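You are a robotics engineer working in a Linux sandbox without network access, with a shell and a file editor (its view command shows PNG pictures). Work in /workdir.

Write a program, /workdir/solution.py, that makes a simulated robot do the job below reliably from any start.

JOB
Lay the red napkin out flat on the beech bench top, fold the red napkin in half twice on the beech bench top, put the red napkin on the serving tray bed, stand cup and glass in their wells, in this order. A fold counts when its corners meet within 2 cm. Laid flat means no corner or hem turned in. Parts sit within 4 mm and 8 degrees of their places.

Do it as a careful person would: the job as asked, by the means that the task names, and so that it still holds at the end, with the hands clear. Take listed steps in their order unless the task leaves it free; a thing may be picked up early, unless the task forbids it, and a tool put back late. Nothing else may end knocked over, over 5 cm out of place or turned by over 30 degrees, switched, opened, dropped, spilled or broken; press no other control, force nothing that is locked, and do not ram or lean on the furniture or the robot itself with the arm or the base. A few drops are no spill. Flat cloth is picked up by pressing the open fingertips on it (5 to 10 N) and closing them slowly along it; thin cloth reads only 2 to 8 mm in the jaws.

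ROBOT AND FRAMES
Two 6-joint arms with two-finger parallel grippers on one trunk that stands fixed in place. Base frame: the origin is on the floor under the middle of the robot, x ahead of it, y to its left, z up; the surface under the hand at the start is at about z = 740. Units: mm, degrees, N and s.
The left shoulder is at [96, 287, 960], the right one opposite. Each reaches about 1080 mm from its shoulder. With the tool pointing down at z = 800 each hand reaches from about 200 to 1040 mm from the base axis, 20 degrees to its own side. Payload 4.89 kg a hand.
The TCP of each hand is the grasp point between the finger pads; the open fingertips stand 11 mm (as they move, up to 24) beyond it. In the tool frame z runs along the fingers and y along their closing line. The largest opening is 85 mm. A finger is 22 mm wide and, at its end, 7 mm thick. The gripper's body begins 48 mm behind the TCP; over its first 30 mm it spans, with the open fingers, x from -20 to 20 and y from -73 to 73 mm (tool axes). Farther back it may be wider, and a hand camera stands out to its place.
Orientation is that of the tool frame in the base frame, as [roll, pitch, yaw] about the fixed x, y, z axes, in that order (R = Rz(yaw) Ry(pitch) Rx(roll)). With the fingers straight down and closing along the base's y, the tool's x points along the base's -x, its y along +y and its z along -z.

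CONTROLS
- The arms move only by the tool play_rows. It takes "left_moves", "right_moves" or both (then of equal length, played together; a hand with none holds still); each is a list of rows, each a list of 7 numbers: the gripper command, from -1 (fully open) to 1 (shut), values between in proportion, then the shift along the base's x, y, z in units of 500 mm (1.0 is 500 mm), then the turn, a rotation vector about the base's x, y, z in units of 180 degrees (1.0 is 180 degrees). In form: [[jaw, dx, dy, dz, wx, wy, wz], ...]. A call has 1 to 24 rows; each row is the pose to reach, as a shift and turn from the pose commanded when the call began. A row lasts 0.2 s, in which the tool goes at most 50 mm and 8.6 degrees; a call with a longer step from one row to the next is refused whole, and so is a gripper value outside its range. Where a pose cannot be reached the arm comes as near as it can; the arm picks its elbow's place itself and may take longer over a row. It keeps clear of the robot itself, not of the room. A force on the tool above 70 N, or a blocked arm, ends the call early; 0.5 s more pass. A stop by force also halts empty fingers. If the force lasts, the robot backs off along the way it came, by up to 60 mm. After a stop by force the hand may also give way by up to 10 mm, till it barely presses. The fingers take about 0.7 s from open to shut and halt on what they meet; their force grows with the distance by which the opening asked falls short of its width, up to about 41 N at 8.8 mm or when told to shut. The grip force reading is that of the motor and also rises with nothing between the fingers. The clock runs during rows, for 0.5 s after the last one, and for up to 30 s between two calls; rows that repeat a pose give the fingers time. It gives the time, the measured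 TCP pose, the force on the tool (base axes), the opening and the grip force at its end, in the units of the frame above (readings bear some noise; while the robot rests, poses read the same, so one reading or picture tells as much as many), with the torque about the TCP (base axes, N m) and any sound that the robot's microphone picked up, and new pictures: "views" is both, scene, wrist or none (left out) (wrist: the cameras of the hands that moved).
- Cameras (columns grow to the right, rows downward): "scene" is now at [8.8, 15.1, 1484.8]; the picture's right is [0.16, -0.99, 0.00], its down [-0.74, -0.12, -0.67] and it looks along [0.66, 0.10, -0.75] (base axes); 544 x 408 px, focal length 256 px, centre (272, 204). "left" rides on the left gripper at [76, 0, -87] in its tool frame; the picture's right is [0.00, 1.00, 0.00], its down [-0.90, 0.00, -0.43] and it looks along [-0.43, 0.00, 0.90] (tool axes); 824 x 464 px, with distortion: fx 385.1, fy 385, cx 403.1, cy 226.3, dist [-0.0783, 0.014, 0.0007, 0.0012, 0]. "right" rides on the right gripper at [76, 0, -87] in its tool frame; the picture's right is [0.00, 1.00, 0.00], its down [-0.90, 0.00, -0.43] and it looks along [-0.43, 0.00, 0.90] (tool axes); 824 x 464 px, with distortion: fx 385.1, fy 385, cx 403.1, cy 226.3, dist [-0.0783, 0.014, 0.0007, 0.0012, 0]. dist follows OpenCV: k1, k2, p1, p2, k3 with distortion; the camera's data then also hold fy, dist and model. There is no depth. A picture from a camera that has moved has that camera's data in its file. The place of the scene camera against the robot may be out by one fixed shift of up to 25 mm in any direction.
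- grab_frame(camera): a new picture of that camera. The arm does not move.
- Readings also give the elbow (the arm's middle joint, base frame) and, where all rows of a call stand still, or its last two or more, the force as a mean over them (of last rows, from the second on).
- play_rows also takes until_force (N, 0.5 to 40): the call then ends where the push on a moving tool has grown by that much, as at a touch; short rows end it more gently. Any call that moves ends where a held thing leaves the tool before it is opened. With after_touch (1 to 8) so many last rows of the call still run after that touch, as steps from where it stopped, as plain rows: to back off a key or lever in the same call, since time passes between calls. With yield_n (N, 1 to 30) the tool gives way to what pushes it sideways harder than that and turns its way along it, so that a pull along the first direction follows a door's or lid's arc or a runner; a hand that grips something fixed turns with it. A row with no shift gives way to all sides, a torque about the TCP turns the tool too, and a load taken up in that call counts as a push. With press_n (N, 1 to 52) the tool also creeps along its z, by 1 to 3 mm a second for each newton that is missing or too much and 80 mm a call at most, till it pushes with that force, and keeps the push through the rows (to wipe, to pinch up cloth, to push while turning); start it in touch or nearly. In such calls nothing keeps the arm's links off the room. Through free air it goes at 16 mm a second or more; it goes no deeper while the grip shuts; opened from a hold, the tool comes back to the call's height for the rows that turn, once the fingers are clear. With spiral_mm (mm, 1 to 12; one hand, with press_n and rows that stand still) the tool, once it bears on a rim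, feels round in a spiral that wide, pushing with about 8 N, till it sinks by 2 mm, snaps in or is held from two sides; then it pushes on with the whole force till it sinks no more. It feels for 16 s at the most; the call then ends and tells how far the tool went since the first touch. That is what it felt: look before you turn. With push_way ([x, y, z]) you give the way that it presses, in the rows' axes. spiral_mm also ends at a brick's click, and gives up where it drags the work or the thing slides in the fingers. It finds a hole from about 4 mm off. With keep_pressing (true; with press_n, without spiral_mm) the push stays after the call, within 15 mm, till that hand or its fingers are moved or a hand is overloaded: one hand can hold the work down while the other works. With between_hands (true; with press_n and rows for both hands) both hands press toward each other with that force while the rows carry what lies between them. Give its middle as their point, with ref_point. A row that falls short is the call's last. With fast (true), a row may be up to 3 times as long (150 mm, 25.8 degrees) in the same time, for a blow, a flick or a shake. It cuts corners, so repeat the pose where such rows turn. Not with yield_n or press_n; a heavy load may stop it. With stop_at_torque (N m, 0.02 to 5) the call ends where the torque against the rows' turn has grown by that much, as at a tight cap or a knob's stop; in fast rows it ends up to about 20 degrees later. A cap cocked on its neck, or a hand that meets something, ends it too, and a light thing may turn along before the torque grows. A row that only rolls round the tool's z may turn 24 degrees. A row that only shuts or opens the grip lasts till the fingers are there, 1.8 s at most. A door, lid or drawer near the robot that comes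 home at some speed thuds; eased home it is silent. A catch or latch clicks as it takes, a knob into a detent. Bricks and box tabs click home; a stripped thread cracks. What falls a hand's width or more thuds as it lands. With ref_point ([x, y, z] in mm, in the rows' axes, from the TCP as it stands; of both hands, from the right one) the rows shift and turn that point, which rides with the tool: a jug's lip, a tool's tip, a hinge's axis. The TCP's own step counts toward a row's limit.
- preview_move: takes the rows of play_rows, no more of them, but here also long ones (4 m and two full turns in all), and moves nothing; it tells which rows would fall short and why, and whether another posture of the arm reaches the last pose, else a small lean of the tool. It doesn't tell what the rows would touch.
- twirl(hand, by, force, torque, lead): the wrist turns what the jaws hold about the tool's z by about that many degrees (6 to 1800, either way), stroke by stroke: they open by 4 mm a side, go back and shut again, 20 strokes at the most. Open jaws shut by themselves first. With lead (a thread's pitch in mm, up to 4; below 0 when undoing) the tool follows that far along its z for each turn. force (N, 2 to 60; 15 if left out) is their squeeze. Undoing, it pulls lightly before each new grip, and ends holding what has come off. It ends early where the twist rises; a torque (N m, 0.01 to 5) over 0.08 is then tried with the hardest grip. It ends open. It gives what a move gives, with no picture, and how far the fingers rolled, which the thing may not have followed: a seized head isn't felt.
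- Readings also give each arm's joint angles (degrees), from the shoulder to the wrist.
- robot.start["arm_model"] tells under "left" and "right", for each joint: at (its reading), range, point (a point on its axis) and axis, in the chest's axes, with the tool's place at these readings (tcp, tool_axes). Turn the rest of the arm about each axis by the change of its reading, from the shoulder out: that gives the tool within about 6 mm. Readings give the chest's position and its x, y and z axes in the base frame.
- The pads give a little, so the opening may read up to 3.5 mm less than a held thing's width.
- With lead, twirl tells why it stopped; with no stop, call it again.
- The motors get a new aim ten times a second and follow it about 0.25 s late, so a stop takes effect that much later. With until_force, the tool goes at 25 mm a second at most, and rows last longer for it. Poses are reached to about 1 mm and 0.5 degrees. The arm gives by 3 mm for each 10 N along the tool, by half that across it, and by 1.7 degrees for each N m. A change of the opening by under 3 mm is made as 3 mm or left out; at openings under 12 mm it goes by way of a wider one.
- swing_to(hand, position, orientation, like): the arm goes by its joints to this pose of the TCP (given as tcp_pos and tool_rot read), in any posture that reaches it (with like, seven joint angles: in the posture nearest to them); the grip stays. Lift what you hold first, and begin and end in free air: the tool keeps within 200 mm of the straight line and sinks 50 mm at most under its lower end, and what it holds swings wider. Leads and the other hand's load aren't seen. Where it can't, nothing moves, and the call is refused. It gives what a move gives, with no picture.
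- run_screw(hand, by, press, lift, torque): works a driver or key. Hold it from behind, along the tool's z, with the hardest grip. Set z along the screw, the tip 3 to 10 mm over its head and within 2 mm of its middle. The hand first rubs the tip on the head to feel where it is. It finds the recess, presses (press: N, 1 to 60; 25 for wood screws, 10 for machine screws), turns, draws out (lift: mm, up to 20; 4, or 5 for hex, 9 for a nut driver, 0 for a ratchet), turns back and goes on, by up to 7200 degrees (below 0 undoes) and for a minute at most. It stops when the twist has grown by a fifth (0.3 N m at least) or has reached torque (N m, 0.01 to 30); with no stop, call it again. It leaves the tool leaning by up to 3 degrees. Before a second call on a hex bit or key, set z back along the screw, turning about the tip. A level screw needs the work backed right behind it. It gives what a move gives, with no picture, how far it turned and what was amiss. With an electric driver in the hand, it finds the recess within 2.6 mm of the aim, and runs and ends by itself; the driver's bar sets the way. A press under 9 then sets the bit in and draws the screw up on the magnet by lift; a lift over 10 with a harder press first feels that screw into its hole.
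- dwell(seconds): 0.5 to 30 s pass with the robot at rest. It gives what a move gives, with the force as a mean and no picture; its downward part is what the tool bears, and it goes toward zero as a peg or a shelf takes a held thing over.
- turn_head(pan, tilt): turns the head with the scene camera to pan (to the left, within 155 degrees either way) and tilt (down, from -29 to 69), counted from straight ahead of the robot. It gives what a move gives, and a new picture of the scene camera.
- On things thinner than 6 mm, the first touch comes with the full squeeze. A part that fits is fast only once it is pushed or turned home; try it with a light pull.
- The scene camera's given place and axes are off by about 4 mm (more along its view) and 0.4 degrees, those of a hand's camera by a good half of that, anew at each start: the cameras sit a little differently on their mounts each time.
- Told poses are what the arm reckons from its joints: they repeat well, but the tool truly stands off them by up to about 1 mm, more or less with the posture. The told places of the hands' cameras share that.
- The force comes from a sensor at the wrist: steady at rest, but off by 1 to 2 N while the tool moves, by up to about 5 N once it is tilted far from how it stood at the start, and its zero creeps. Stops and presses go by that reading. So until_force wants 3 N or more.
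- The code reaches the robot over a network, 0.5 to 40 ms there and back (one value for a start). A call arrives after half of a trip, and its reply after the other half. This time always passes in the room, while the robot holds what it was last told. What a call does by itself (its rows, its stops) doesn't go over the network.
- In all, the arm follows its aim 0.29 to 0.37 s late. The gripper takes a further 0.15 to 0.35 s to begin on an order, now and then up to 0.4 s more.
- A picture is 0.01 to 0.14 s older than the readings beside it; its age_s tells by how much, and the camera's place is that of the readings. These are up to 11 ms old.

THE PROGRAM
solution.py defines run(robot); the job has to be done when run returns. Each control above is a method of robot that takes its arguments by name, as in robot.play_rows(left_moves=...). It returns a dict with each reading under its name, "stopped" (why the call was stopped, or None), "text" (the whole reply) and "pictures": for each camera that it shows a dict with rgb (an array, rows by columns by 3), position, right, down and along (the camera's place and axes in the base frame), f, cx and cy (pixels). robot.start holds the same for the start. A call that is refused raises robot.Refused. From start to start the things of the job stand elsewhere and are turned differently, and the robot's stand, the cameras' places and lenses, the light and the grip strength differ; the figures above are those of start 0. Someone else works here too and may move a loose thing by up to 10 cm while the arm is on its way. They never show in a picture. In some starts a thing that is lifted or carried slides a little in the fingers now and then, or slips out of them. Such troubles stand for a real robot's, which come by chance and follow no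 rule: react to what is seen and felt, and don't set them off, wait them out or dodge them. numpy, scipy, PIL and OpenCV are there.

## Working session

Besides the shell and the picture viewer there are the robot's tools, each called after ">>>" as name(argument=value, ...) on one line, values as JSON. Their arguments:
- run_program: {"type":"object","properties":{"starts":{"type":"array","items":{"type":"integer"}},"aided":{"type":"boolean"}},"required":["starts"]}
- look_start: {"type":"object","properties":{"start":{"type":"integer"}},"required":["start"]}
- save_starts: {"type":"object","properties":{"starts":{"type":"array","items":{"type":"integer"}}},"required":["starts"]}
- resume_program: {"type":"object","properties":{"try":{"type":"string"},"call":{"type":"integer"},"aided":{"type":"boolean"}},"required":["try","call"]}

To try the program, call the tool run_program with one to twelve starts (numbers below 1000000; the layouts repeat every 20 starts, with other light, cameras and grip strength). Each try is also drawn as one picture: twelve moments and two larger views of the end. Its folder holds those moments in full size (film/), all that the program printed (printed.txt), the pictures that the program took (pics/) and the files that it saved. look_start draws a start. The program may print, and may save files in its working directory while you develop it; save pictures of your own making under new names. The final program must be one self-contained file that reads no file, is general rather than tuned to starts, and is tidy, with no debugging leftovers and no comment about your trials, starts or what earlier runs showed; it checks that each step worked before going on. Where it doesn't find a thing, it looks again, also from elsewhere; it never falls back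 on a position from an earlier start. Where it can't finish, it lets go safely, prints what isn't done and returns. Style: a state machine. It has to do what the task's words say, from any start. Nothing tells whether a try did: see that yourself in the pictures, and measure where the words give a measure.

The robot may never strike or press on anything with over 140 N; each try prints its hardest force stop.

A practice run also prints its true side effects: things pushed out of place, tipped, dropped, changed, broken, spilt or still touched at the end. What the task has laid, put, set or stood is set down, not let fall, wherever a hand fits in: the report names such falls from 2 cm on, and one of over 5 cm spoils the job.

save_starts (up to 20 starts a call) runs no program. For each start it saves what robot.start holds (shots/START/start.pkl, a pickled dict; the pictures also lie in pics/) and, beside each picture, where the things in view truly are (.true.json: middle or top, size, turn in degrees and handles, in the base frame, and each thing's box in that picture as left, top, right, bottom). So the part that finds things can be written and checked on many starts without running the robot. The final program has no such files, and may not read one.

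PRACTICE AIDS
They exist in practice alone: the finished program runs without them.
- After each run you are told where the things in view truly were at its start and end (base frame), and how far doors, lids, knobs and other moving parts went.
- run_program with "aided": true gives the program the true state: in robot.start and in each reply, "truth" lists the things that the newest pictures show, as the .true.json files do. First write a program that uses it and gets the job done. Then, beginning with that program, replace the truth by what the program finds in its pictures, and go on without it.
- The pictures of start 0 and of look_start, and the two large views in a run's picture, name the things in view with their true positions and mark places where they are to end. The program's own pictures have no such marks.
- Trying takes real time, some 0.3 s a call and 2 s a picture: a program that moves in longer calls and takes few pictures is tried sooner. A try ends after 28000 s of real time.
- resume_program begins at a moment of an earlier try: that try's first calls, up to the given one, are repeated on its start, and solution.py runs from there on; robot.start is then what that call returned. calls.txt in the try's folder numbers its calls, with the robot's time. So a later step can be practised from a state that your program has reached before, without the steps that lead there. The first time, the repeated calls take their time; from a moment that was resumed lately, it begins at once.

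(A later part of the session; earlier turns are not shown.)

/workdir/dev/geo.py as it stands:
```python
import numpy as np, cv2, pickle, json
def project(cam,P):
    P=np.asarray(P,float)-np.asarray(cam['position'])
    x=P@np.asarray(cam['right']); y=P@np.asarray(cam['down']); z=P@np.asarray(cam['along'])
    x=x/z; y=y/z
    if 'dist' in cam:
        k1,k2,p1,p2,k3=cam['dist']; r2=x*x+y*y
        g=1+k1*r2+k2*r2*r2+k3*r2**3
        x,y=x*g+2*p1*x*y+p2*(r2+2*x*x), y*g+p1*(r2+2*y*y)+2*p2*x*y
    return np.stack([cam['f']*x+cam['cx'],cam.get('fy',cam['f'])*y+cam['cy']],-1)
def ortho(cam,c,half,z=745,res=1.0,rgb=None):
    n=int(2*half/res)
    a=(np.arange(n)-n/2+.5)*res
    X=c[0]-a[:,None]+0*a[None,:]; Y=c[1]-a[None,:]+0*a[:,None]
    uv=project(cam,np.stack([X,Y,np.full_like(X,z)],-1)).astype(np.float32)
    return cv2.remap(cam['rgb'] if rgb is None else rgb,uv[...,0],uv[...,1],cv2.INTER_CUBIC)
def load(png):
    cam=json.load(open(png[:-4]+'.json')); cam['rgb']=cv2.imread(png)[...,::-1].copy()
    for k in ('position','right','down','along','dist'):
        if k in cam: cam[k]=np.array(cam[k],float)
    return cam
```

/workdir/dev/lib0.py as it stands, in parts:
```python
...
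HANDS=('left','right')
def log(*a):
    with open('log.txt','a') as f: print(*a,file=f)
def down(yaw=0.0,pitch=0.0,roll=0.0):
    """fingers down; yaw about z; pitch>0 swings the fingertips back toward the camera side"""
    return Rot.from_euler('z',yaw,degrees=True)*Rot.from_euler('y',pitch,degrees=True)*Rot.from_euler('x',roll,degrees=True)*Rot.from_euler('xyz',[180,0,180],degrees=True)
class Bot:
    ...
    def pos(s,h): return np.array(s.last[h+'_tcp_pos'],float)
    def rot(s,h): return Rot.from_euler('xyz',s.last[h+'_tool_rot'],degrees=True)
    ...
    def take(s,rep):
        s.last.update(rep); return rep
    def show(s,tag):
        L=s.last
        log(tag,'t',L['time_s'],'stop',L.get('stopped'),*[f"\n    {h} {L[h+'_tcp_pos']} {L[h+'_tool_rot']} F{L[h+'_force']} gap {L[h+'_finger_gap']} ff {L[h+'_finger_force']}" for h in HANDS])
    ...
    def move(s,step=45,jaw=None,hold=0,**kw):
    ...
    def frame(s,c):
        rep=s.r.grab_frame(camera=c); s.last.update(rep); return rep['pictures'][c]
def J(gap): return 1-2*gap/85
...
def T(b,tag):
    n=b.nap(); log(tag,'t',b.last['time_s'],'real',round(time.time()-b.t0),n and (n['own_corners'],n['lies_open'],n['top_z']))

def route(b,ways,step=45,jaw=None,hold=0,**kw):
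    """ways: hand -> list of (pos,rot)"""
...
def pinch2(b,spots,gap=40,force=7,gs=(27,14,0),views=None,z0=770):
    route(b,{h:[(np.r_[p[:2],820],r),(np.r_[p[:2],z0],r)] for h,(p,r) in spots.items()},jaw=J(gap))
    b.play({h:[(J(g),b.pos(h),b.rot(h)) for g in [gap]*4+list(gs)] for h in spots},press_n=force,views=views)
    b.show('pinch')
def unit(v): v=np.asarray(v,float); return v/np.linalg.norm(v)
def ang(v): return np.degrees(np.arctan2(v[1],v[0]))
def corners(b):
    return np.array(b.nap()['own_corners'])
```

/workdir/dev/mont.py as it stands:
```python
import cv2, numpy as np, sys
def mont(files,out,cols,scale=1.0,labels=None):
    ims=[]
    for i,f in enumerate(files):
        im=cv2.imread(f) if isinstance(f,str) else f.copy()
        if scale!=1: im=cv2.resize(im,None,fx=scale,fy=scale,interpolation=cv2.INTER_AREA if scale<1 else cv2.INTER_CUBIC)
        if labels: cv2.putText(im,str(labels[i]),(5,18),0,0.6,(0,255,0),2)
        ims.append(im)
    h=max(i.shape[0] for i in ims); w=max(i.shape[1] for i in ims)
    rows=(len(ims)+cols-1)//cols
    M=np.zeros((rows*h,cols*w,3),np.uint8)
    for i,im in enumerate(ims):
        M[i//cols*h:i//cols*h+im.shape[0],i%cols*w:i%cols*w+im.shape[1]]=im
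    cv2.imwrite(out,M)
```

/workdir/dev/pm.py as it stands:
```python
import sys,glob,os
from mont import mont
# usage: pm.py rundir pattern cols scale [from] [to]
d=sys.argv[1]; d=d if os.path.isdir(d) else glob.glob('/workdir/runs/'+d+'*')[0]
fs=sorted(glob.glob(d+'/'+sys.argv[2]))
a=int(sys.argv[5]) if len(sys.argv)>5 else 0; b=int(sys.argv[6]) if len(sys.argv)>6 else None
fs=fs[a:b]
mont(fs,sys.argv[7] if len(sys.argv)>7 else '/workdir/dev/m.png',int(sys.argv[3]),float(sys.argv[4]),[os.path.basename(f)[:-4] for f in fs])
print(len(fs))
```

View /workdir/dev/m.png

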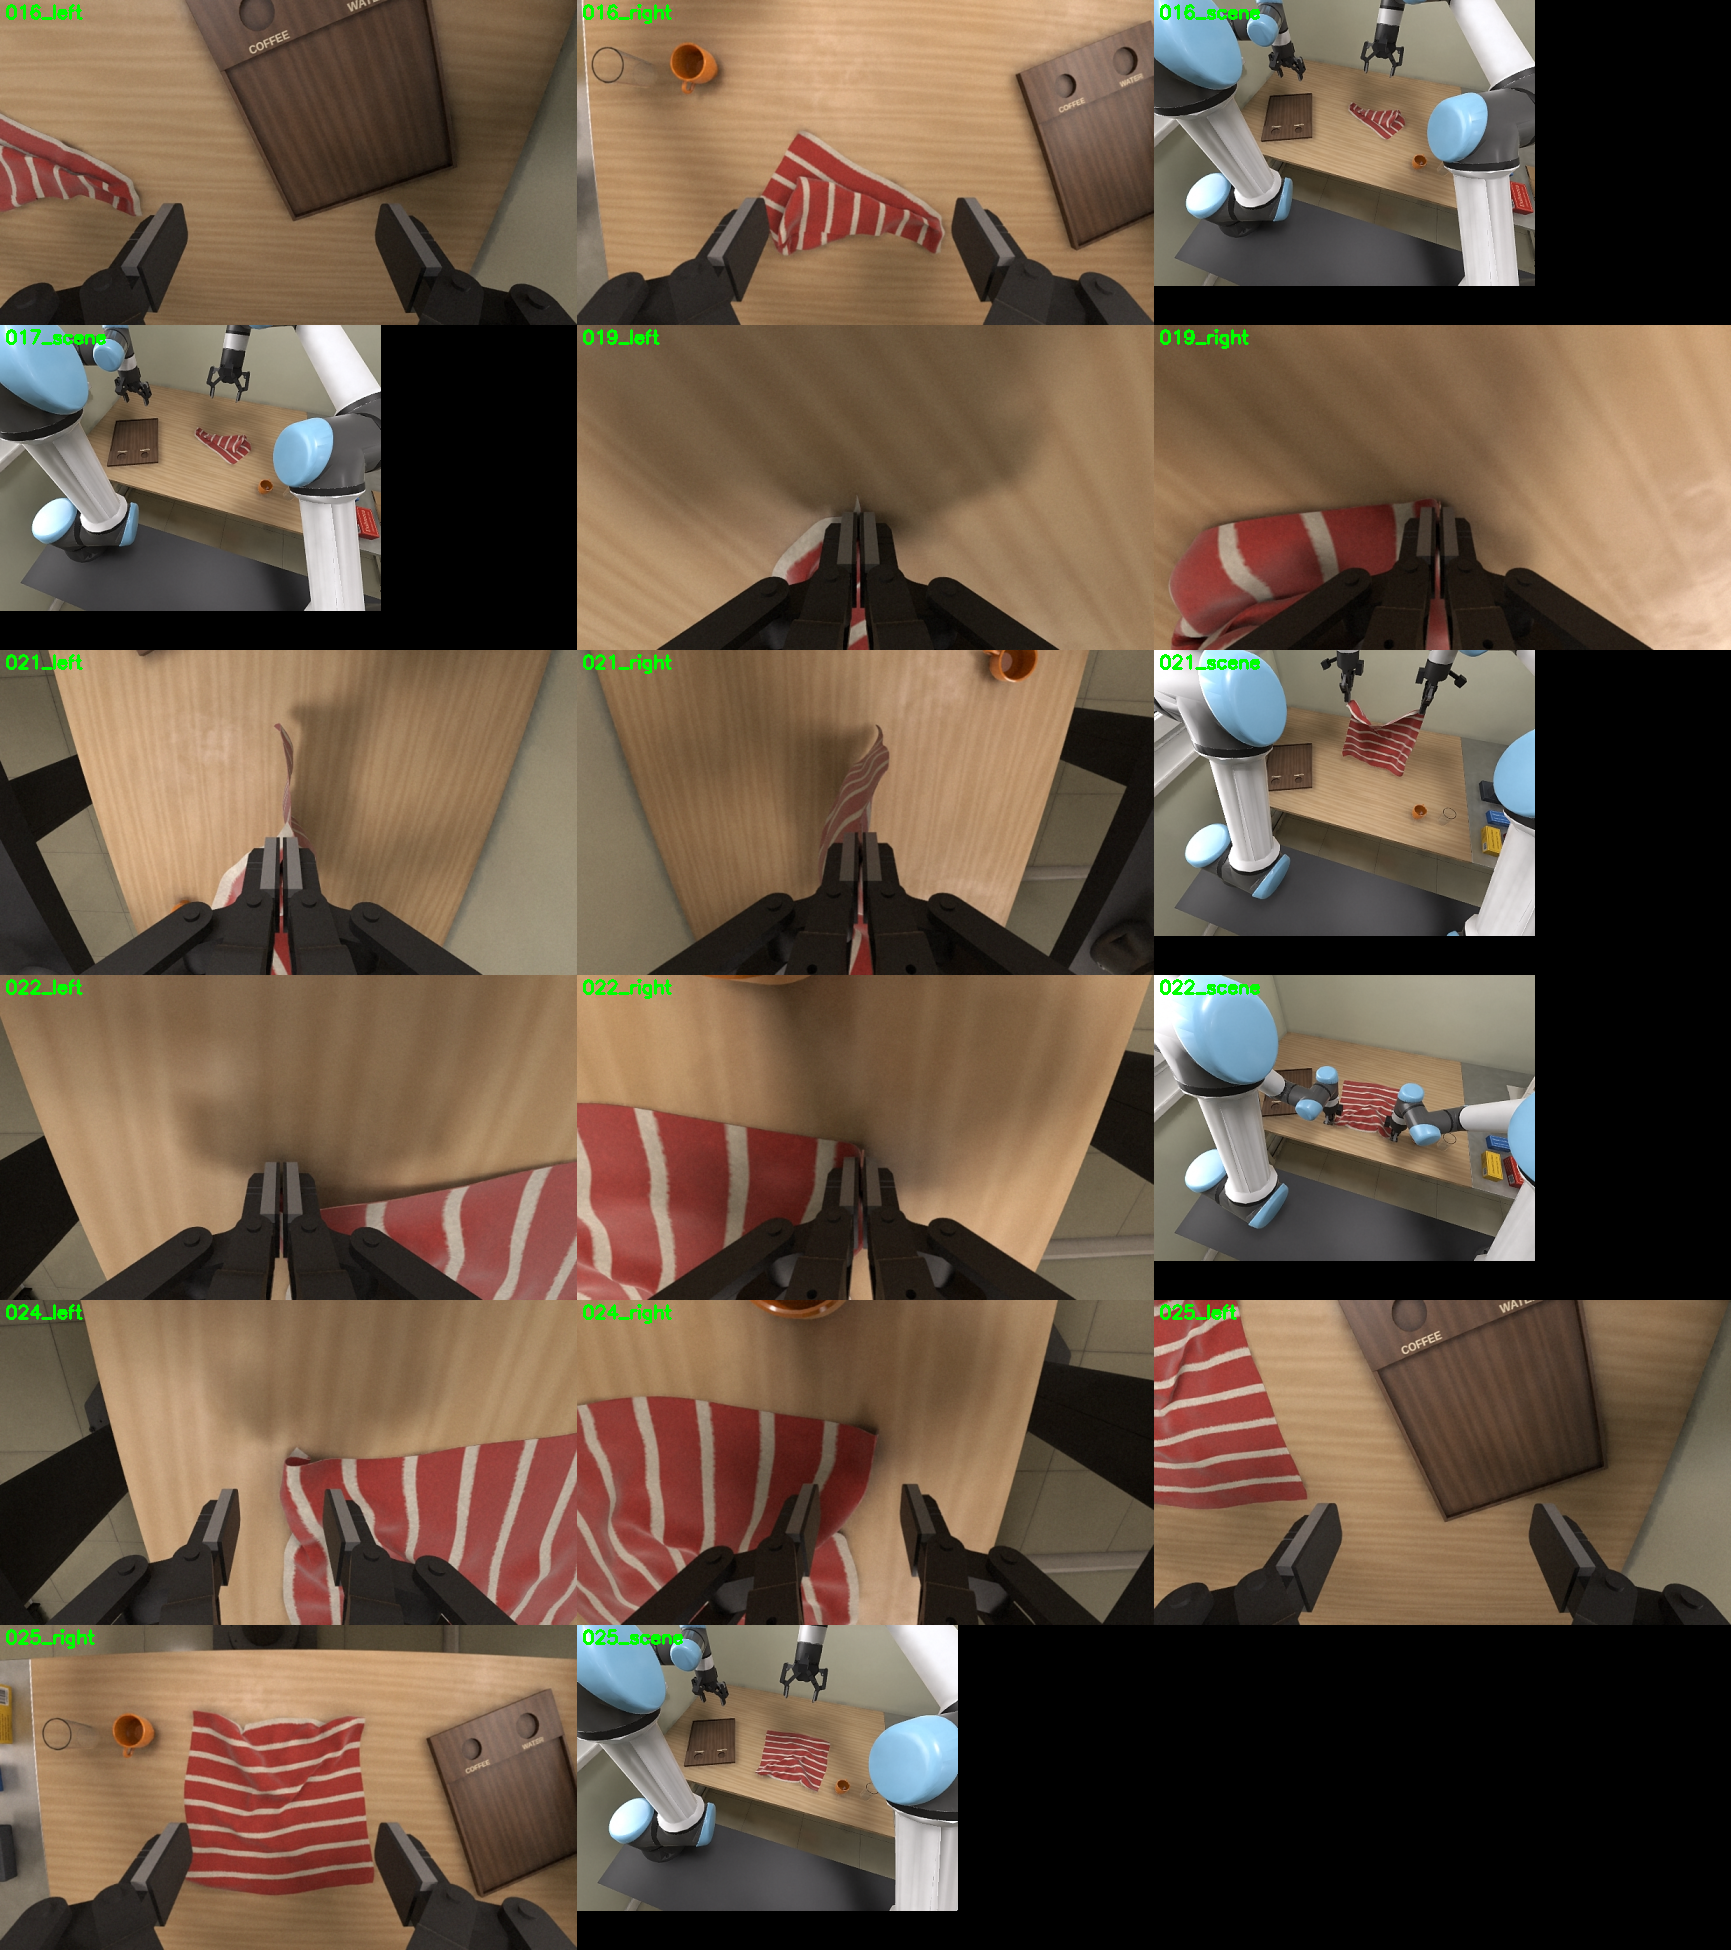

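```bash
cd /workdir/dev; cat >> lib0.py <<'E'
def stretch(b,most=45):
    L,R=b.pos('left'),b.pos('right'); u=unit(L-R)
    b.move(left=(L+u*most,None),right=(R-u*most,None),step=5,until_force=3); b.show('stretched')
    b.take(b.r.dwell(seconds=0.5)); b.show('stretched')
def hem_spots(A,B,C,inset=12,along=16):
    h=unit(A-B); nrm=np.array([h[1],-h[0]])
    if (C-A)@nrm<0: nrm=-nrm
    yaw=ang(h)-90
    return {'left':(A-h*along+nrm*inset,down(yaw-90)),'right':(B+h*along+nrm*inset,down(yaw+90))}
def release(b,hands,up=60,views=None,gap=40):
    b.move(**{h:(b.pos(h),None) for h in hands},jaw=J(gap))
    b.move(**{h:(b.pos(h)+[0,0,up],None) for h in hands},views=views)
E
cat > e5.py <<'E'
def run(robot):
    b=Bot(robot); b.frame('scene')
    oc=corners(b)[:,:2]
    pinch2(b,hem_spots(oc[1],oc[2],oc.mean(0))); T(b,'pinched')
    L,R=b.pos('left'),b.pos('right'); w=np.linalg.norm(L-R)/2; log('w',w)
    y0=100
    route(b,{'left':[([600,y0+w,1000],down(-90)),([480,y0+w,1110],down(-90))],'right':[([600,y0-w,1000],down(90)),([480,y0-w,1110],down(90))]}); b.show('hang')
    stretch(b); b.frame('scene'); T(b,'hang')
    L,R=b.pos('left'),b.pos('right'); w=np.linalg.norm(L-R)/2; log('w',w)
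    path=[(440,1100),(450,1060),(760,790),(800,768)]
    route(b,{h:[([x,y0+s*w,z],down(-90*s)) for x,z in path] for h,s in (('left',1),('right',-1))},step=35,views='scene'); b.show('laid'); T(b,'laid')
    release(b,HANDS)
    b.move(left=([600,450,1000],down(0)),right=([600,y0,1120],down(0,20)),views='both',jaw=-1); T(b,'end')
E
cat lib0.py e5.py > ../solution.py
```

```text
(no output)
```

>>> resume_program(try="005_start9", call=19, aided=true)

```text
start 9: the program ran to its end; ended at 86 s after 11 calls; force stops 0; side effects: none; picture: runs/006_start9/film.png
truly, at the start (base frame, mm): red napkin middle [718.0, -240.0, 748.0], its own corners [[676.0, -117.0, 741.0], [771.0, -291.0, 758.0], [730.0, -193.0, 755.0], [845.0, -234.0, 749.0]], 36% lying open; beech bench top top [730.0, 200.0, 740.0], turned 90.0 degrees; serving tray bed top [629.0, 534.0, 746.0], turned 112.0 degrees; serving tray middle [590.0, 518.0, 747.0], turned 112.0 degrees; orange demitasse cup middle [486.0, -177.0, 767.0], turned 161.0 degrees; small water glass middle [481.0, -285.0, 778.0], turned 95.0 degrees; almond cookie box middle [435.0, -470.0, 759.0], turned -3.0 degrees; shipping label middle [675.0, -525.0, 815.0], turned -90.0 degrees
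truly, at the end (base frame, mm): red napkin middle [668.0, 87.0, 741.0], its own corners [[473.0, 258.0, 741.0], [814.0, 275.0, 741.0], [844.0, -71.0, 741.0], [507.0, -95.0, 741.0]], 96% lying open; beech bench top top [730.0, 200.0, 740.0], turned 90.0 degrees; serving tray bed top [629.0, 534.0, 746.0], turned 112.0 degrees; serving tray middle [590.0, 518.0, 747.0], turned 112.0 degrees; orange demitasse cup middle [486.0, -177.0, 767.0], turned 161.0 degrees; small water glass middle [481.0, -285.0, 778.0], turned 95.0 degrees
```

```bash
cd /workdir/dev; tail -3 ../runs/005*/calls.txt; cat ../runs/006*/log.txt; ls ../runs/006*/pics
```

```text
17 54.5 s play_rows
18 55.5 s play_rows
19 58.8 s play_rows
pinch t 71.0 stop None 
    left [747.3, 236.6, 765.0] [180.0, 0.0, 86.4] F[-1.0, -1.0, 6.4] gap 1.9 ff 41.6 
    right [730.5, -75.9, 766.4] [179.8, -0.1, -93.4] F[0.9, 0.2, 6.8] gap 1.9 ff 8.0
pinched t 71.0 real 21 ([[459.0, 236.0, 741.0], [748.0, 248.0, 741.0], [730.0, -93.0, 740.0], [432.0, -85.0, 741.0]], 0.84, 766.0)
w 156.47719482403818
hang t 73.8 stop None 
    left [479.8, 256.7, 1106.5] [-179.9, 0.1, 90.0] F[0.3, -0.1, -0.6] gap 1.9 ff 41.7 
    right [478.3, -56.5, 1105.7] [-180.0, 0.0, -90.0] F[0.2, 0.4, -0.3] gap 1.6 ff 6.5
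stretched t 75.2 stop stopped in row 4 (right hand): the force on the tool changed by as much as was asked; the commanded pose now lies on the row's line, as far along as the tool got 
    left [479.8, 263.6, 1106.5] [-179.9, 0.2, 90.0] F[0.0, -2.2, -0.2] gap 1.9 ff 42.0 
    right [478.0, -63.8, 1105.7] [179.8, 0.1, -89.9] F[0.1, 1.8, 0.0] gap 1.6 ff 6.8
stretched t 76.2 stop None 
    left [479.7, 263.8, 1106.5] [-179.9, 0.2, 90.0] F[0.1, -2.3, -0.2] gap 1.9 ff 41.7 
    right [478.3, -64.2, 1105.6] [179.9, 0.1, -89.9] F[0.0, 1.8, -0.1] gap 1.6 ff 6.1
hang t 76.2 real 35 ([[479.0, 258.0, 759.0], [480.0, 275.0, 1082.0], [508.0, -80.0, 1071.0], [488.0, -91.0, 786.0]], 0.12, 1097.0)
w 164.00211126689803
laid t 80.5 stop None 
    left [799.1, 263.7, 768.2] [-179.9, -0.2, 90.0] F[-0.4, -2.2, -0.2] gap 1.9 ff 42.0 
    right [799.2, -63.9, 768.8] [179.7, 0.1, -89.9] F[-0.3, 2.3, 0.8] gap 1.6 ff 6.2
laid t 80.5 real 48 ([[472.0, 258.0, 741.0], [799.0, 275.0, 744.0], [832.0, -80.0, 741.0], [506.0, -95.0, 741.0]], 0.93, 759.0)
end t 86.2 real 56 ([[473.0, 258.0, 741.0], [814.0, 275.0, 741.0], [844.0, -71.0, 741.0], [507.0, -95.0, 741.0]], 0.96, 755.0)
029_left.json
029_left.png
029_right.json
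029_right.png
029_scene.json
029_scene.png
030_scene.json
030_scene.png
038_scene.json
038_scene.png
039_scene.json
039_scene.png
042_left.json
042_left.png
042_right.json
042_right.png
042_scene.json
042_scene.png
```

```bash
cd /workdir/dev; python3 -c "
from geo import *; from mont import *
cam=load('../runs/006_start9/pics/042_right.png')
c=(660,90); im=ortho(cam,c,230,741,0.5)[...,::-1].copy()
for k,p in enumerate([[473.0, 258.0], [814.0, 275.0], [844.0, -71.0], [507.0, -95.0]]):
    q=(int(2*(230-(p[1]-c[1]))),int(2*(230-(p[0]-c[0]))))
    cv2.circle(im,q,4,(0,255,0),1); cv2.putText(im,str(k),q,0,.5,(0,255,0),1)
s=cv2.resize(cv2.imread('../runs/006_start9/pics/038_scene.png'),None,fx=1.3,fy=1.3)
mont([im,s],'m.png',2)"
```

```text
(no output)
```

View /workdir/dev/m.png

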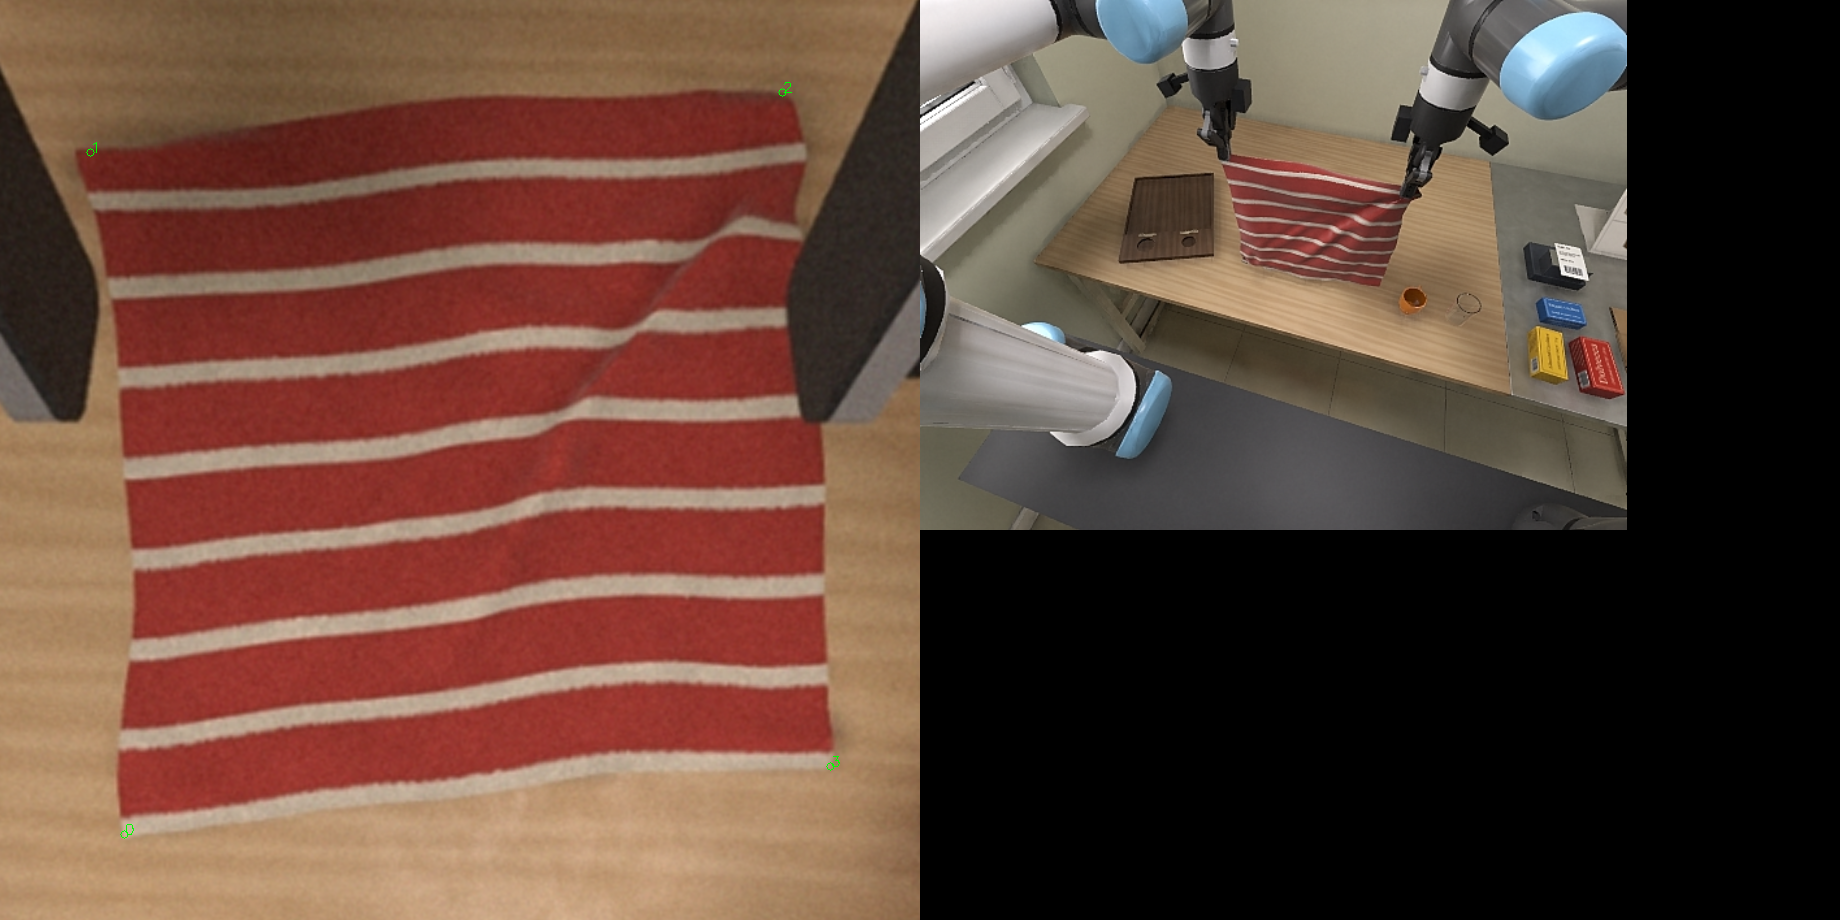

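```bash
cd /workdir/dev; cat >> lib0.py <<'E'
def lean(r,toward,deg):
    """swing the fingertips toward the horizontal direction given"""
    t=np.r_[unit(toward[:2]),0]; ax=np.cross([0,0,-1.0],t)
    return Rot.from_rotvec(ax*np.radians(deg))*r
def fold(b,spots,targets,tilt=35,peak=150,gap=30,views=None,zend=772,rel=35):
    pinch2(b,spots,gap=gap,gs=(gap*0.5,0),views=views); T(b,'pinched')
    ways={}
    for h,(p,r) in spots.items():
        p0=b.pos(h)[:2]; t=np.asarray(targets[h])[:2]; d=t-p0; w=[]
        for s,z in ((0.04,25),(0.25,peak*0.7),(0.5,peak),(0.75,peak*0.7),(0.95,25),(1,0)):
            a=tilt*min(1,s*1.3); R=lean(r,-d,a); tip=np.r_[p0+d*s,zend-24+z]
            w.append((tip-R.apply([0,0,24]),R))
        ways[h]=w
    route(b,ways,step=30,views=views); b.show('folded'); T(b,'folded')
    b.move(**{h:(b.pos(h)+[0,0,rel/2*np.sin(np.radians(tilt))],None) for h in spots},jaw=J(rel),views=views); T(b,'opened')
    b.move(**{h:(b.pos(h)-b.rot(h).apply([0,0,60]),None) for h in spots},views=views); T(b,'off')
E
cat > e6.py <<'E'
def run(robot):
    b=Bot(robot); b.frame('scene')
    oc=corners(b)[:,:2]
    sp=hem_spots(oc[1],oc[2],oc.mean(0),inset=20); tg=hem_spots(oc[0],oc[3],oc.mean(0),inset=33)
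    fold(b,sp,{h:tg[h][0] for h in HANDS},views='both')
    b.move(left=([600,450,1000],down(0)),right=([560,100,1050],down(0,20)),views='both',jaw=-1); T(b,'end')
E
cat lib0.py e6.py > ../solution.py
```

```text
(no output)
```

>>> resume_program(try="006_start9", call=30, aided=true)

```text
start 9: the program ran to its end; ended at 104 s after 7 calls; force stops 0; side effects: none; picture: runs/007_start9/film.png
truly, at the start (base frame, mm): red napkin middle [718.0, -240.0, 748.0], its own corners [[676.0, -117.0, 741.0], [771.0, -291.0, 758.0], [730.0, -193.0, 755.0], [845.0, -234.0, 749.0]], 36% lying open; beech bench top top [730.0, 200.0, 740.0], turned 90.0 degrees; serving tray bed top [629.0, 534.0, 746.0], turned 112.0 degrees; serving tray middle [590.0, 518.0, 747.0], turned 112.0 degrees; orange demitasse cup middle [486.0, -177.0, 767.0], turned 161.0 degrees; small water glass middle [481.0, -285.0, 778.0], turned 95.0 degrees; almond cookie box middle [435.0, -470.0, 759.0], turned -3.0 degrees; shipping label middle [675.0, -525.0, 815.0], turned -90.0 degrees
truly, at the end (base frame, mm): red napkin middle [573.0, 92.0, 743.0], its own corners [[466.0, 260.0, 741.0], [481.0, 251.0, 767.0], [507.0, -87.0, 757.0], [510.0, -86.0, 741.0]], 50% lying open; beech bench top top [730.0, 200.0, 740.0], turned 90.0 degrees; serving tray bed top [629.0, 534.0, 746.0], turned 112.0 degrees; serving tray middle [590.0, 518.0, 747.0], turned 112.0 degrees; orange demitasse cup middle [486.0, -177.0, 767.0], turned 161.0 degrees; small water glass middle [481.0, -285.0, 778.0], turned 95.0 degrees
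```

```bash
cd /workdir/dev; cat ../runs/007*/log.txt; python3 pm.py 007 'pics/*.png' 3 0.62 4
```

```text
pinch t 93.8 stop None 
    left [795.7, 257.3, 765.9] [179.6, 0.4, 95.0] F[-0.8, -1.6, 7.7] gap 1.9 ff 42.1 
    right [824.9, -55.7, 766.3] [-179.7, -0.2, -84.9] F[0.6, 0.8, 6.8] gap 1.6 ff 41.4
pinched t 93.8 real 21 ([[479.0, 263.0, 741.0], [809.0, 266.0, 741.0], [827.0, -67.0, 740.0], [508.0, -91.0, 741.0]], 0.93, 753.0)
folded t 97.9 stop None 
    left [492.1, 244.5, 765.5] [145.3, 1.7, 94.5] F[0.3, -2.8, 1.8] gap 1.9 ff 41.7 
    right [523.1, -76.3, 765.7] [-145.1, -0.6, -85.2] F[0.3, 3.8, 2.9] gap 1.6 ff 41.9
folded t 97.9 real 40 ([[469.0, 261.0, 741.0], [518.0, 253.0, 752.0], [539.0, -87.0, 744.0], [511.0, -87.0, 741.0]], 0.47, 758.0)
opened t 99.4 real 47 ([[466.0, 260.0, 741.0], [504.0, 249.0, 770.0], [559.0, -88.0, 768.0], [508.0, -86.0, 740.0]], 0.47, 770.0)
off t 100.5 real 54 ([[466.0, 260.0, 741.0], [481.0, 251.0, 767.0], [507.0, -87.0, 757.0], [510.0, -86.0, 741.0]], 0.5, 767.0)
end t 104.0 real 61 ([[466.0, 260.0, 741.0], [481.0, 251.0, 767.0], [507.0, -87.0, 757.0], [510.0, -86.0, 741.0]], 0.5, 767.0)
15
```

View /workdir/dev/m.png

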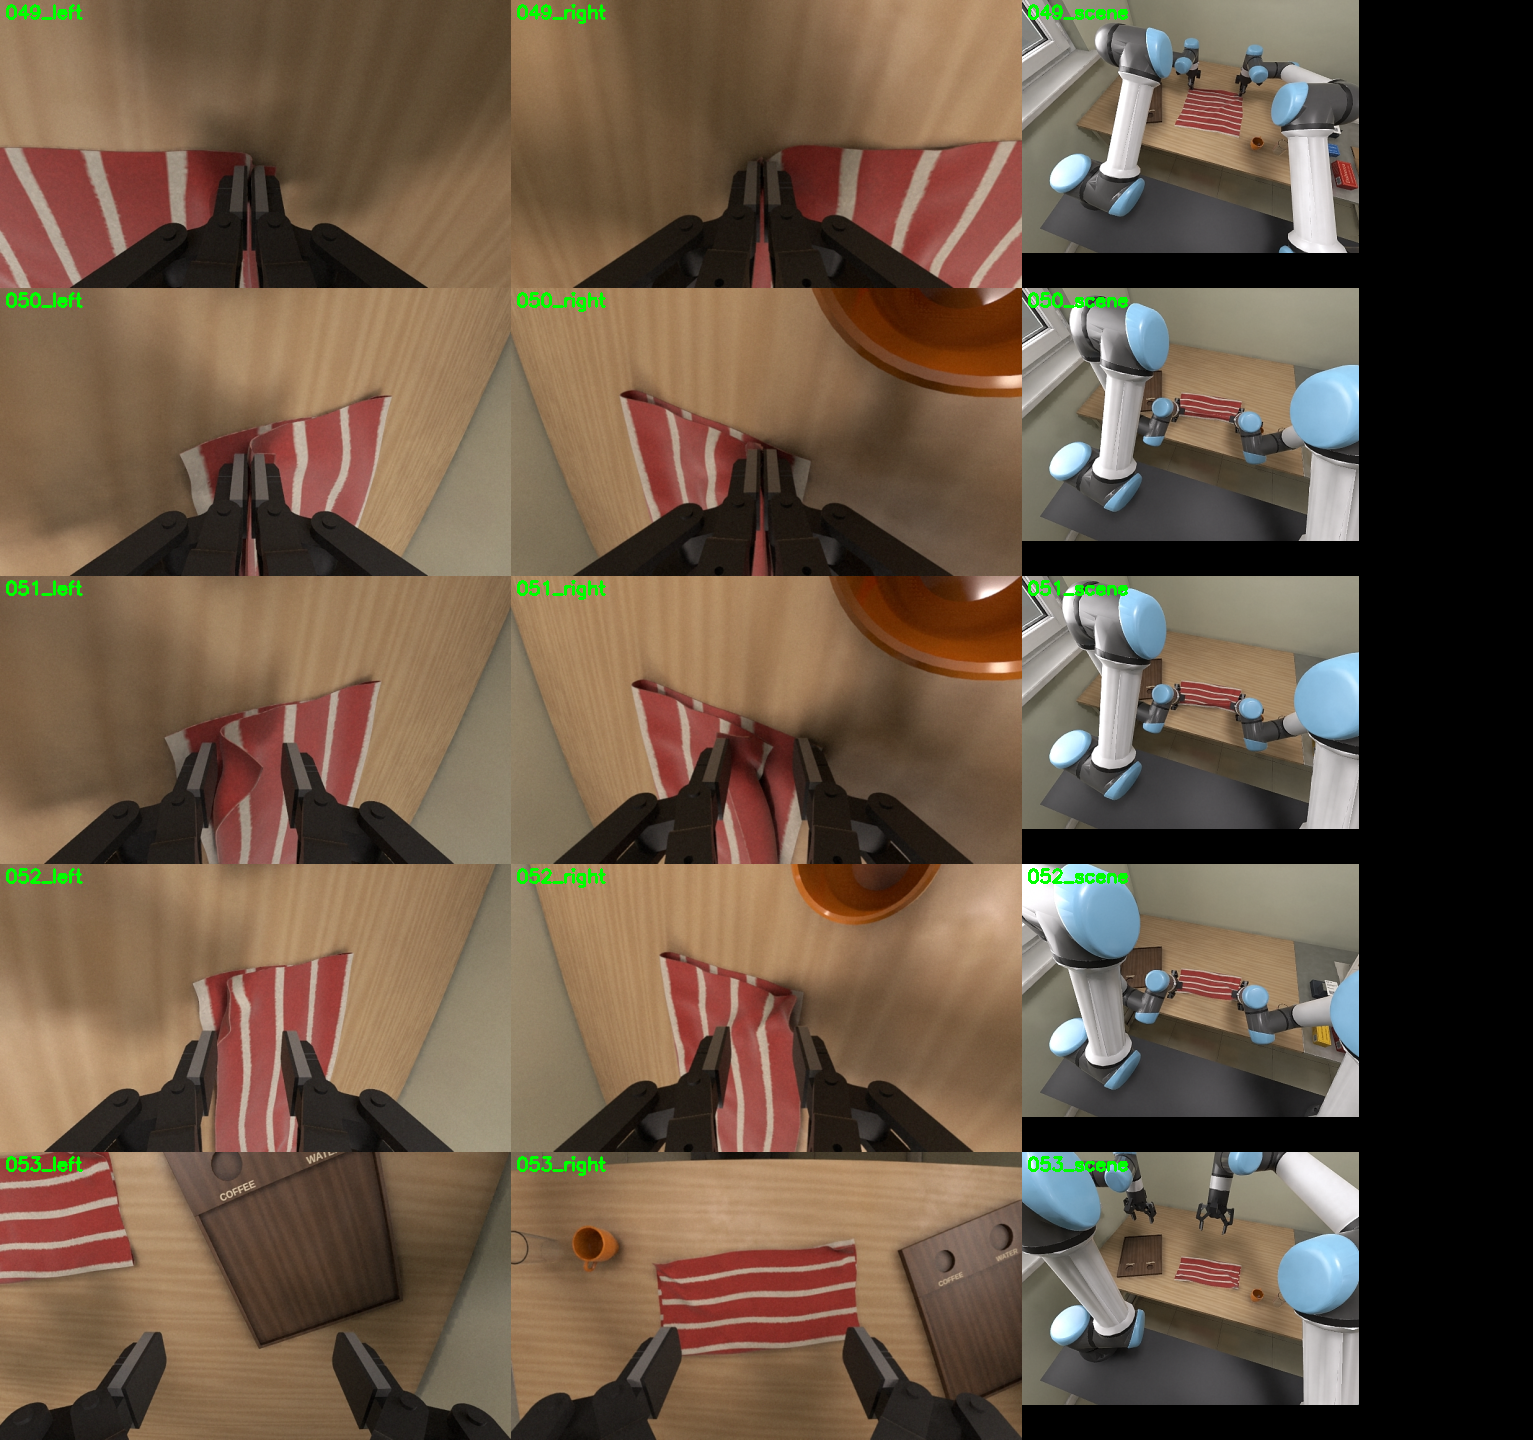

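```bash
cd /workdir/dev; cat >> lib0.py <<'E'
def fold2(b,spots,targets,tilt=0,peak=150,gap=30,views=None,zend=772,rel=35,zs=770,sweep=70):
    pinch2(b,spots,gap=gap,gs=(gap*0.5,0),views=views); T(b,'pinched')
    ways={}; dirs={}
    for h,(p,r) in spots.items():
        p0=(b.pos(h)+b.rot(h).apply([0,0,24]))[:2]; t=np.asarray(targets[h])[:2]; d=t-p0; w=[]; dirs[h]=np.r_[unit(d),0]
        for s,z in ((0.04,25),(0.25,peak*0.7),(0.5,peak),(0.75,peak*0.7),(0.95,25),(1,0)):
            a=tilt*min(1,s*1.3); R=lean(r,-d,a); tip=np.r_[p0+d*s,zend-24+z]
            w.append((tip-R.apply([0,0,24]),R))
        ways[h]=w
    route(b,ways,step=30,views=views); b.show('folded'); T(b,'folded')
    b.move(**{h:(b.pos(h)+[0,0,zs-zend],None) for h in spots},jaw=J(rel),views=views); T(b,'opened')
    route(b,{h:[(b.pos(h)+dirs[h]*sweep,b.rot(h)),(b.pos(h)+dirs[h]*sweep+[0,0,50],b.rot(h))] for h in spots},step=15,views=views); T(b,'swept')
E
cat > e7.py <<'E'
def run(robot):
    b=Bot(robot); b.frame('scene')
    oc=corners(b)[:,:2]
    sp=hem_spots(oc[1],oc[2],oc.mean(0),inset=20); tg=hem_spots(oc[0],oc[3],oc.mean(0),inset=30)
    fold2(b,sp,{h:tg[h][0] for h in HANDS},views='wrist')
    b.move(left=([600,450,1000],down(0)),right=([560,100,1050],down(0,20)),views='both',jaw=-1); T(b,'end')
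    oc=corners(b)[:,:2]
    A=(oc[0]+oc[1])/2; B=(oc[2]+oc[3])/2; u=unit(B-A); n=np.array([-u[1],u[0]]); n*=np.sign(n[0]); yaw=ang(n)
    sp={'left':(A+u*20+n*18,lean(down(yaw),n,0)),'right':(A+u*20+n*150,down(yaw))}
    # one hand at the middle
    sp={'left':(A+u*20+n*70,down(yaw))}
    b.move(right=([500,-300,1050],down(0)))
    fold2(b,sp,{'left':B-u*30+n*70},views='both',zend=777,zs=775)
    b.move(left=([600,450,1000],down(0)),right=([540,0,1000],down(0,20)),views='both',jaw=-1); T(b,'end')
E
cat lib0.py e7.py > ../solution.py
```

```text
(no output)
```

>>> resume_program(try="006_start9", call=30, aided=true)

```text
start 9: the program ran to its end; ended at 127 s after 14 calls; force stops 0; side effects: none; picture: runs/008_start9/film.png
truly, at the start (base frame, mm): red napkin middle [718.0, -240.0, 748.0], its own corners [[676.0, -117.0, 741.0], [771.0, -291.0, 758.0], [730.0, -193.0, 755.0], [845.0, -234.0, 749.0]], 36% lying open; beech bench top top [730.0, 200.0, 740.0], turned 90.0 degrees; serving tray bed top [629.0, 534.0, 746.0], turned 112.0 degrees; serving tray middle [590.0, 518.0, 747.0], turned 112.0 degrees; orange demitasse cup middle [486.0, -177.0, 767.0], turned 161.0 degrees; small water glass middle [481.0, -285.0, 778.0], turned 95.0 degrees; almond cookie box middle [435.0, -470.0, 759.0], turned -3.0 degrees; shipping label middle [675.0, -525.0, 815.0], turned -90.0 degrees
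truly, at the end (base frame, mm): red napkin middle [513.0, 5.0, 746.0], its own corners [[357.0, 46.0, 744.0], [525.0, 2.0, 743.0], [444.0, -102.0, 750.0], [459.0, -91.0, 741.0]], 33% lying open; beech bench top top [730.0, 200.0, 740.0], turned 90.0 degrees; serving tray bed top [629.0, 534.0, 746.0], turned 112.0 degrees; serving tray middle [590.0, 518.0, 747.0], turned 112.0 degrees; orange demitasse cup middle [486.0, -177.0, 767.0], turned 161.0 degrees; small water glass middle [481.0, -285.0, 778.0], turned 95.0 degrees
```

```bash
cd /workdir/dev; cat ../runs/008*/log.txt; python3 pm.py 008 'pics/*[tt].png' 4 0.55 6
```

```text
pinch t 93.8 stop None 
    left [795.7, 257.3, 765.9] [179.6, 0.4, 95.0] F[-0.8, -1.6, 7.7] gap 1.9 ff 42.1 
    right [824.9, -55.7, 766.3] [-179.7, -0.2, -84.9] F[0.6, 0.8, 6.8] gap 1.6 ff 41.4
pinched t 93.8 real 17 ([[479.0, 263.0, 741.0], [809.0, 266.0, 741.0], [827.0, -67.0, 740.0], [508.0, -91.0, 741.0]], 0.93, 753.0)
folded t 97.9 stop None 
    left [503.7, 244.5, 769.3] [-179.7, -0.1, 95.0] F[0.8, -4.3, 1.2] gap 1.9 ff 41.7 
    right [534.2, -75.3, 769.9] [-179.9, -0.1, -84.9] F[0.4, 4.4, 3.4] gap 1.6 ff 41.9
folded t 97.9 real 34 ([[460.0, 253.0, 748.0], [517.0, 253.0, 744.0], [535.0, -87.0, 743.0], [509.0, -79.0, 741.0]], 0.44, 760.0)
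opened t 99.4 real 42 ([[468.0, 261.0, 744.0], [534.0, 254.0, 742.0], [560.0, -93.0, 741.0], [520.0, -76.0, 741.0]], 0.45, 763.0)
swept t 101.9 real 53 ([[411.0, 255.0, 742.0], [411.0, 241.0, 758.0], [492.0, -92.0, 799.0], [458.0, -84.0, 741.0]], 0.47, 799.0)
end t 105.2 real 62 ([[411.0, 255.0, 742.0], [409.0, 239.0, 757.0], [441.0, -90.0, 754.0], [458.0, -84.0, 741.0]], 0.49, 757.0)
pinch t 114.2 stop None 
    left [482.5, 235.0, 765.7] [179.8, -0.1, -173.0] F[0.1, 0.6, 7.6] gap 0.8 ff 41.5 
    right [500.2, -299.7, 1050.7] [-179.9, 0.0, -179.9] F[0.1, 0.1, 0.4] gap 85.1 ff 0.0
pinched t 114.2 real 79 ([[414.0, 256.0, 743.0], [412.0, 244.0, 759.0], [440.0, -91.0, 752.0], [458.0, -84.0, 741.0]], 0.48, 761.0)
folded t 118.2 stop None 
    left [515.0, -48.6, 774.1] [-179.8, 0.0, -173.5] F[0.0, 0.4, 0.1] gap 0.3 ff 41.9 
    right [500.4, -299.7, 1050.6] [-179.9, 0.0, -179.9] F[-0.1, 0.0, 0.1] gap 85.1 ff 0.1
folded t 118.2 real 92 ([[362.0, 101.0, 743.0], [519.0, 43.0, 744.0], [442.0, -94.0, 751.0], [458.0, -85.0, 741.0]], 0.35, 773.0)
opened t 119.8 real 96 ([[362.0, 105.0, 743.0], [518.0, 50.0, 744.0], [442.0, -94.0, 751.0], [458.0, -85.0, 741.0]], 0.36, 772.0)
swept t 122.3 real 104 ([[357.0, 46.0, 744.0], [525.0, 2.0, 743.0], [444.0, -102.0, 750.0], [459.0, -91.0, 741.0]], 0.33, 772.0)
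end t 126.6 real 108 ([[357.0, 46.0, 744.0], [525.0, 2.0, 743.0], [444.0, -102.0, 750.0], [459.0, -91.0, 741.0]], 0.33, 772.0)
12
```

View /workdir/dev/m.png

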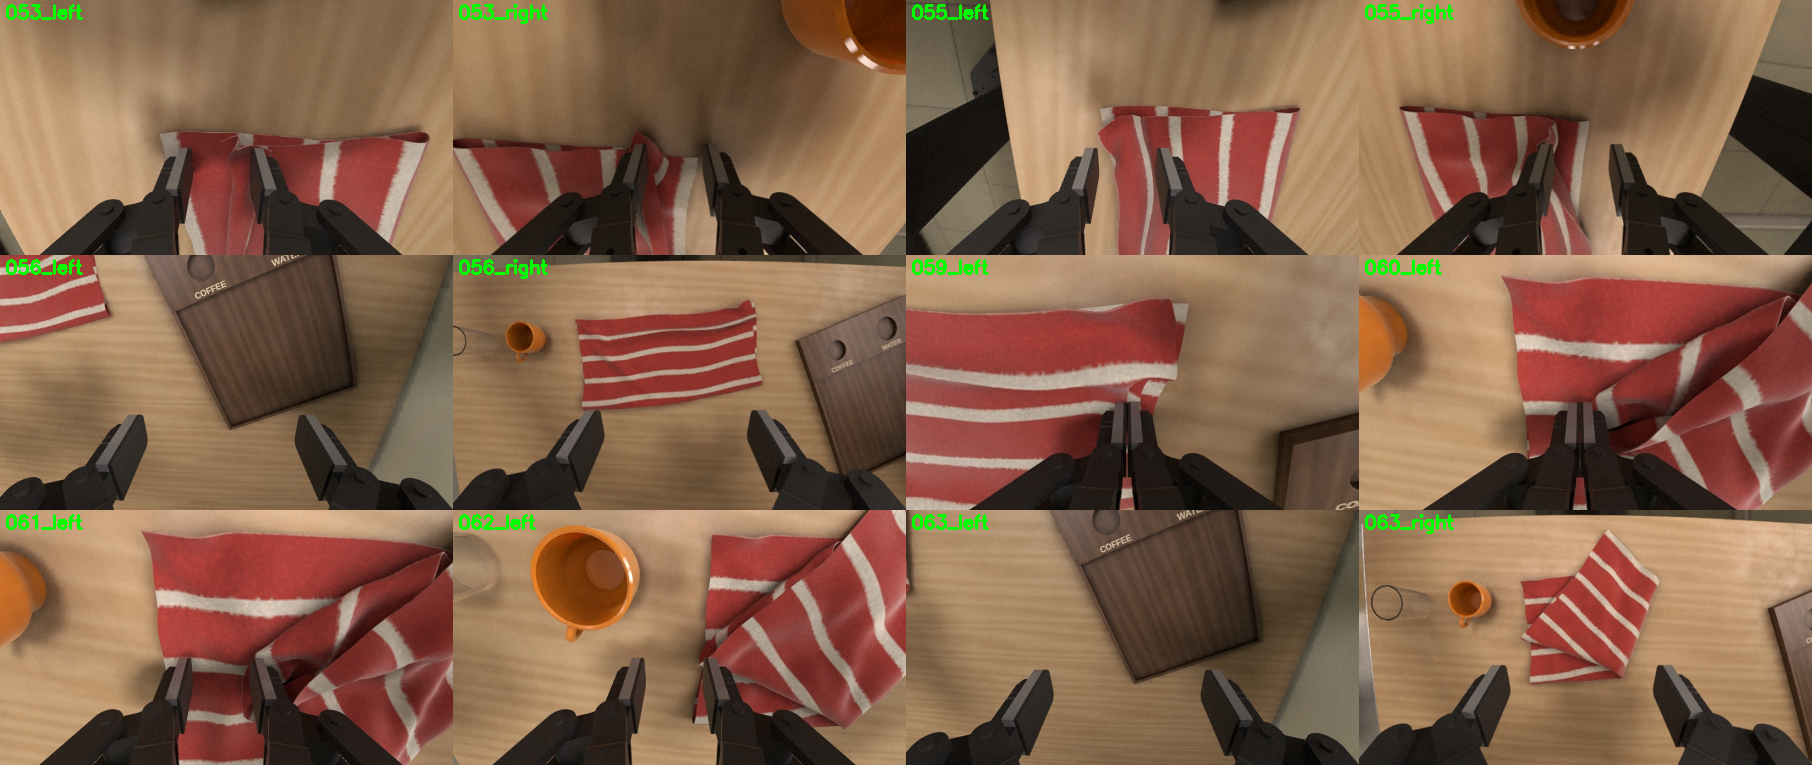

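```bash
cd /workdir/dev; cat >> lib0.py <<'E'
import os, json
def variant():
    d='/workdir/dev/q'
    for f in sorted(os.listdir(d)):
        if f.endswith('.todo'):
            try: os.rename(f'{d}/{f}',f'{d}/{f}.done')
            except OSError: continue
            v=json.load(open(f'{d}/{f}.done')); log('variant',v,time.strftime('%X')); return v
E
cat > q.py <<'E'
import os,json,shutil
def queue(vs):
    shutil.rmtree('/workdir/dev/q',ignore_errors=True); os.makedirs('/workdir/dev/q'); os.chmod('/workdir/dev/q',0o777)
    for i,v in enumerate(vs): json.dump(v,open(f'/workdir/dev/q/{i:03d}.todo','w'))
E
cat > e8.py <<'E'
def run(robot):
    v=variant()
    b=Bot(robot); b.frame('scene')
    oc=corners(b)[:,:2]
    A=oc[0]; B=oc[3]; u=unit(B-A); n=np.array([-u[1],u[0]]); n*=np.sign(n[0]); yaw=ang(n)
    if v['k']=='edge':
        sp={'left':(A+u*v['inset']+n*v['along'],lean(down(yaw),-u,v['roll'])),'right':(B-u*v['inset']+n*v['along'],lean(down(yaw),u,v['roll']))}
    else:
        sp={'left':(A+unit(u+n)*v['inset'],down(yaw-45)),'right':(B+unit(-u+n)*v['inset'],down(yaw+45))}
    g=v['gap']
    pinch2(b,sp,gap=g,gs=[g*k for k in v.get('gs',(.67,.33,0))],force=v.get('force',7),views='wrist'); T(b,'pinched')
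    route(b,{h:[(b.pos(h)+[30,0,110],b.rot(h))] for h in HANDS},step=25,views='wrist'); T(b,'up'); b.show('up')
E
cat lib0.py e8.py > ../solution.py; python3 -c "
from q import *
queue([dict(k='edge',inset=12,along=18,gap=40,roll=0),dict(k='diag',inset=24,gap=70),dict(k='edge',inset=36,along=18,gap=60,roll=0)])"
```

```text
(no output)
```

>>> resume_program(try="007_start9", call=37, aided=true)

```text
start 9: the program ran to its end; ended at 116 s after 4 calls; force stops 0; side effects: et napkin is still touched; picture: runs/009_start9/film.png
truly, at the start (base frame, mm): red napkin middle [718.0, -240.0, 748.0], its own corners [[676.0, -117.0, 741.0], [771.0, -291.0, 758.0], [730.0, -193.0, 755.0], [845.0, -234.0, 749.0]], 36% lying open; beech bench top top [730.0, 200.0, 740.0], turned 90.0 degrees; serving tray bed top [629.0, 534.0, 746.0], turned 112.0 degrees; serving tray middle [590.0, 518.0, 747.0], turned 112.0 degrees; orange demitasse cup middle [486.0, -177.0, 767.0], turned 161.0 degrees; small water glass middle [481.0, -285.0, 778.0], turned 95.0 degrees; almond cookie box middle [435.0, -470.0, 759.0], turned -3.0 degrees; shipping label middle [675.0, -525.0, 815.0], turned -90.0 degrees
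truly, at the end (base frame, mm): red napkin middle [577.0, 87.0, 777.0], its own corners [[471.0, 261.0, 741.0], [506.0, 248.0, 859.0], [535.0, -75.0, 852.0], [512.0, -86.0, 741.0]], 45% lying open; beech bench top top [730.0, 200.0, 740.0], turned 90.0 degrees; serving tray bed top [629.0, 534.0, 746.0], turned 112.0 degrees; serving tray middle [590.0, 518.0, 747.0], turned 112.0 degrees; orange demitasse cup middle [486.0, -177.0, 767.0], turned 161.0 degrees; small water glass middle [481.0, -285.0, 778.0], turned 95.0 degrees; almond cookie box middle [435.0, -470.0, 759.0], turned -3.0 degrees
```

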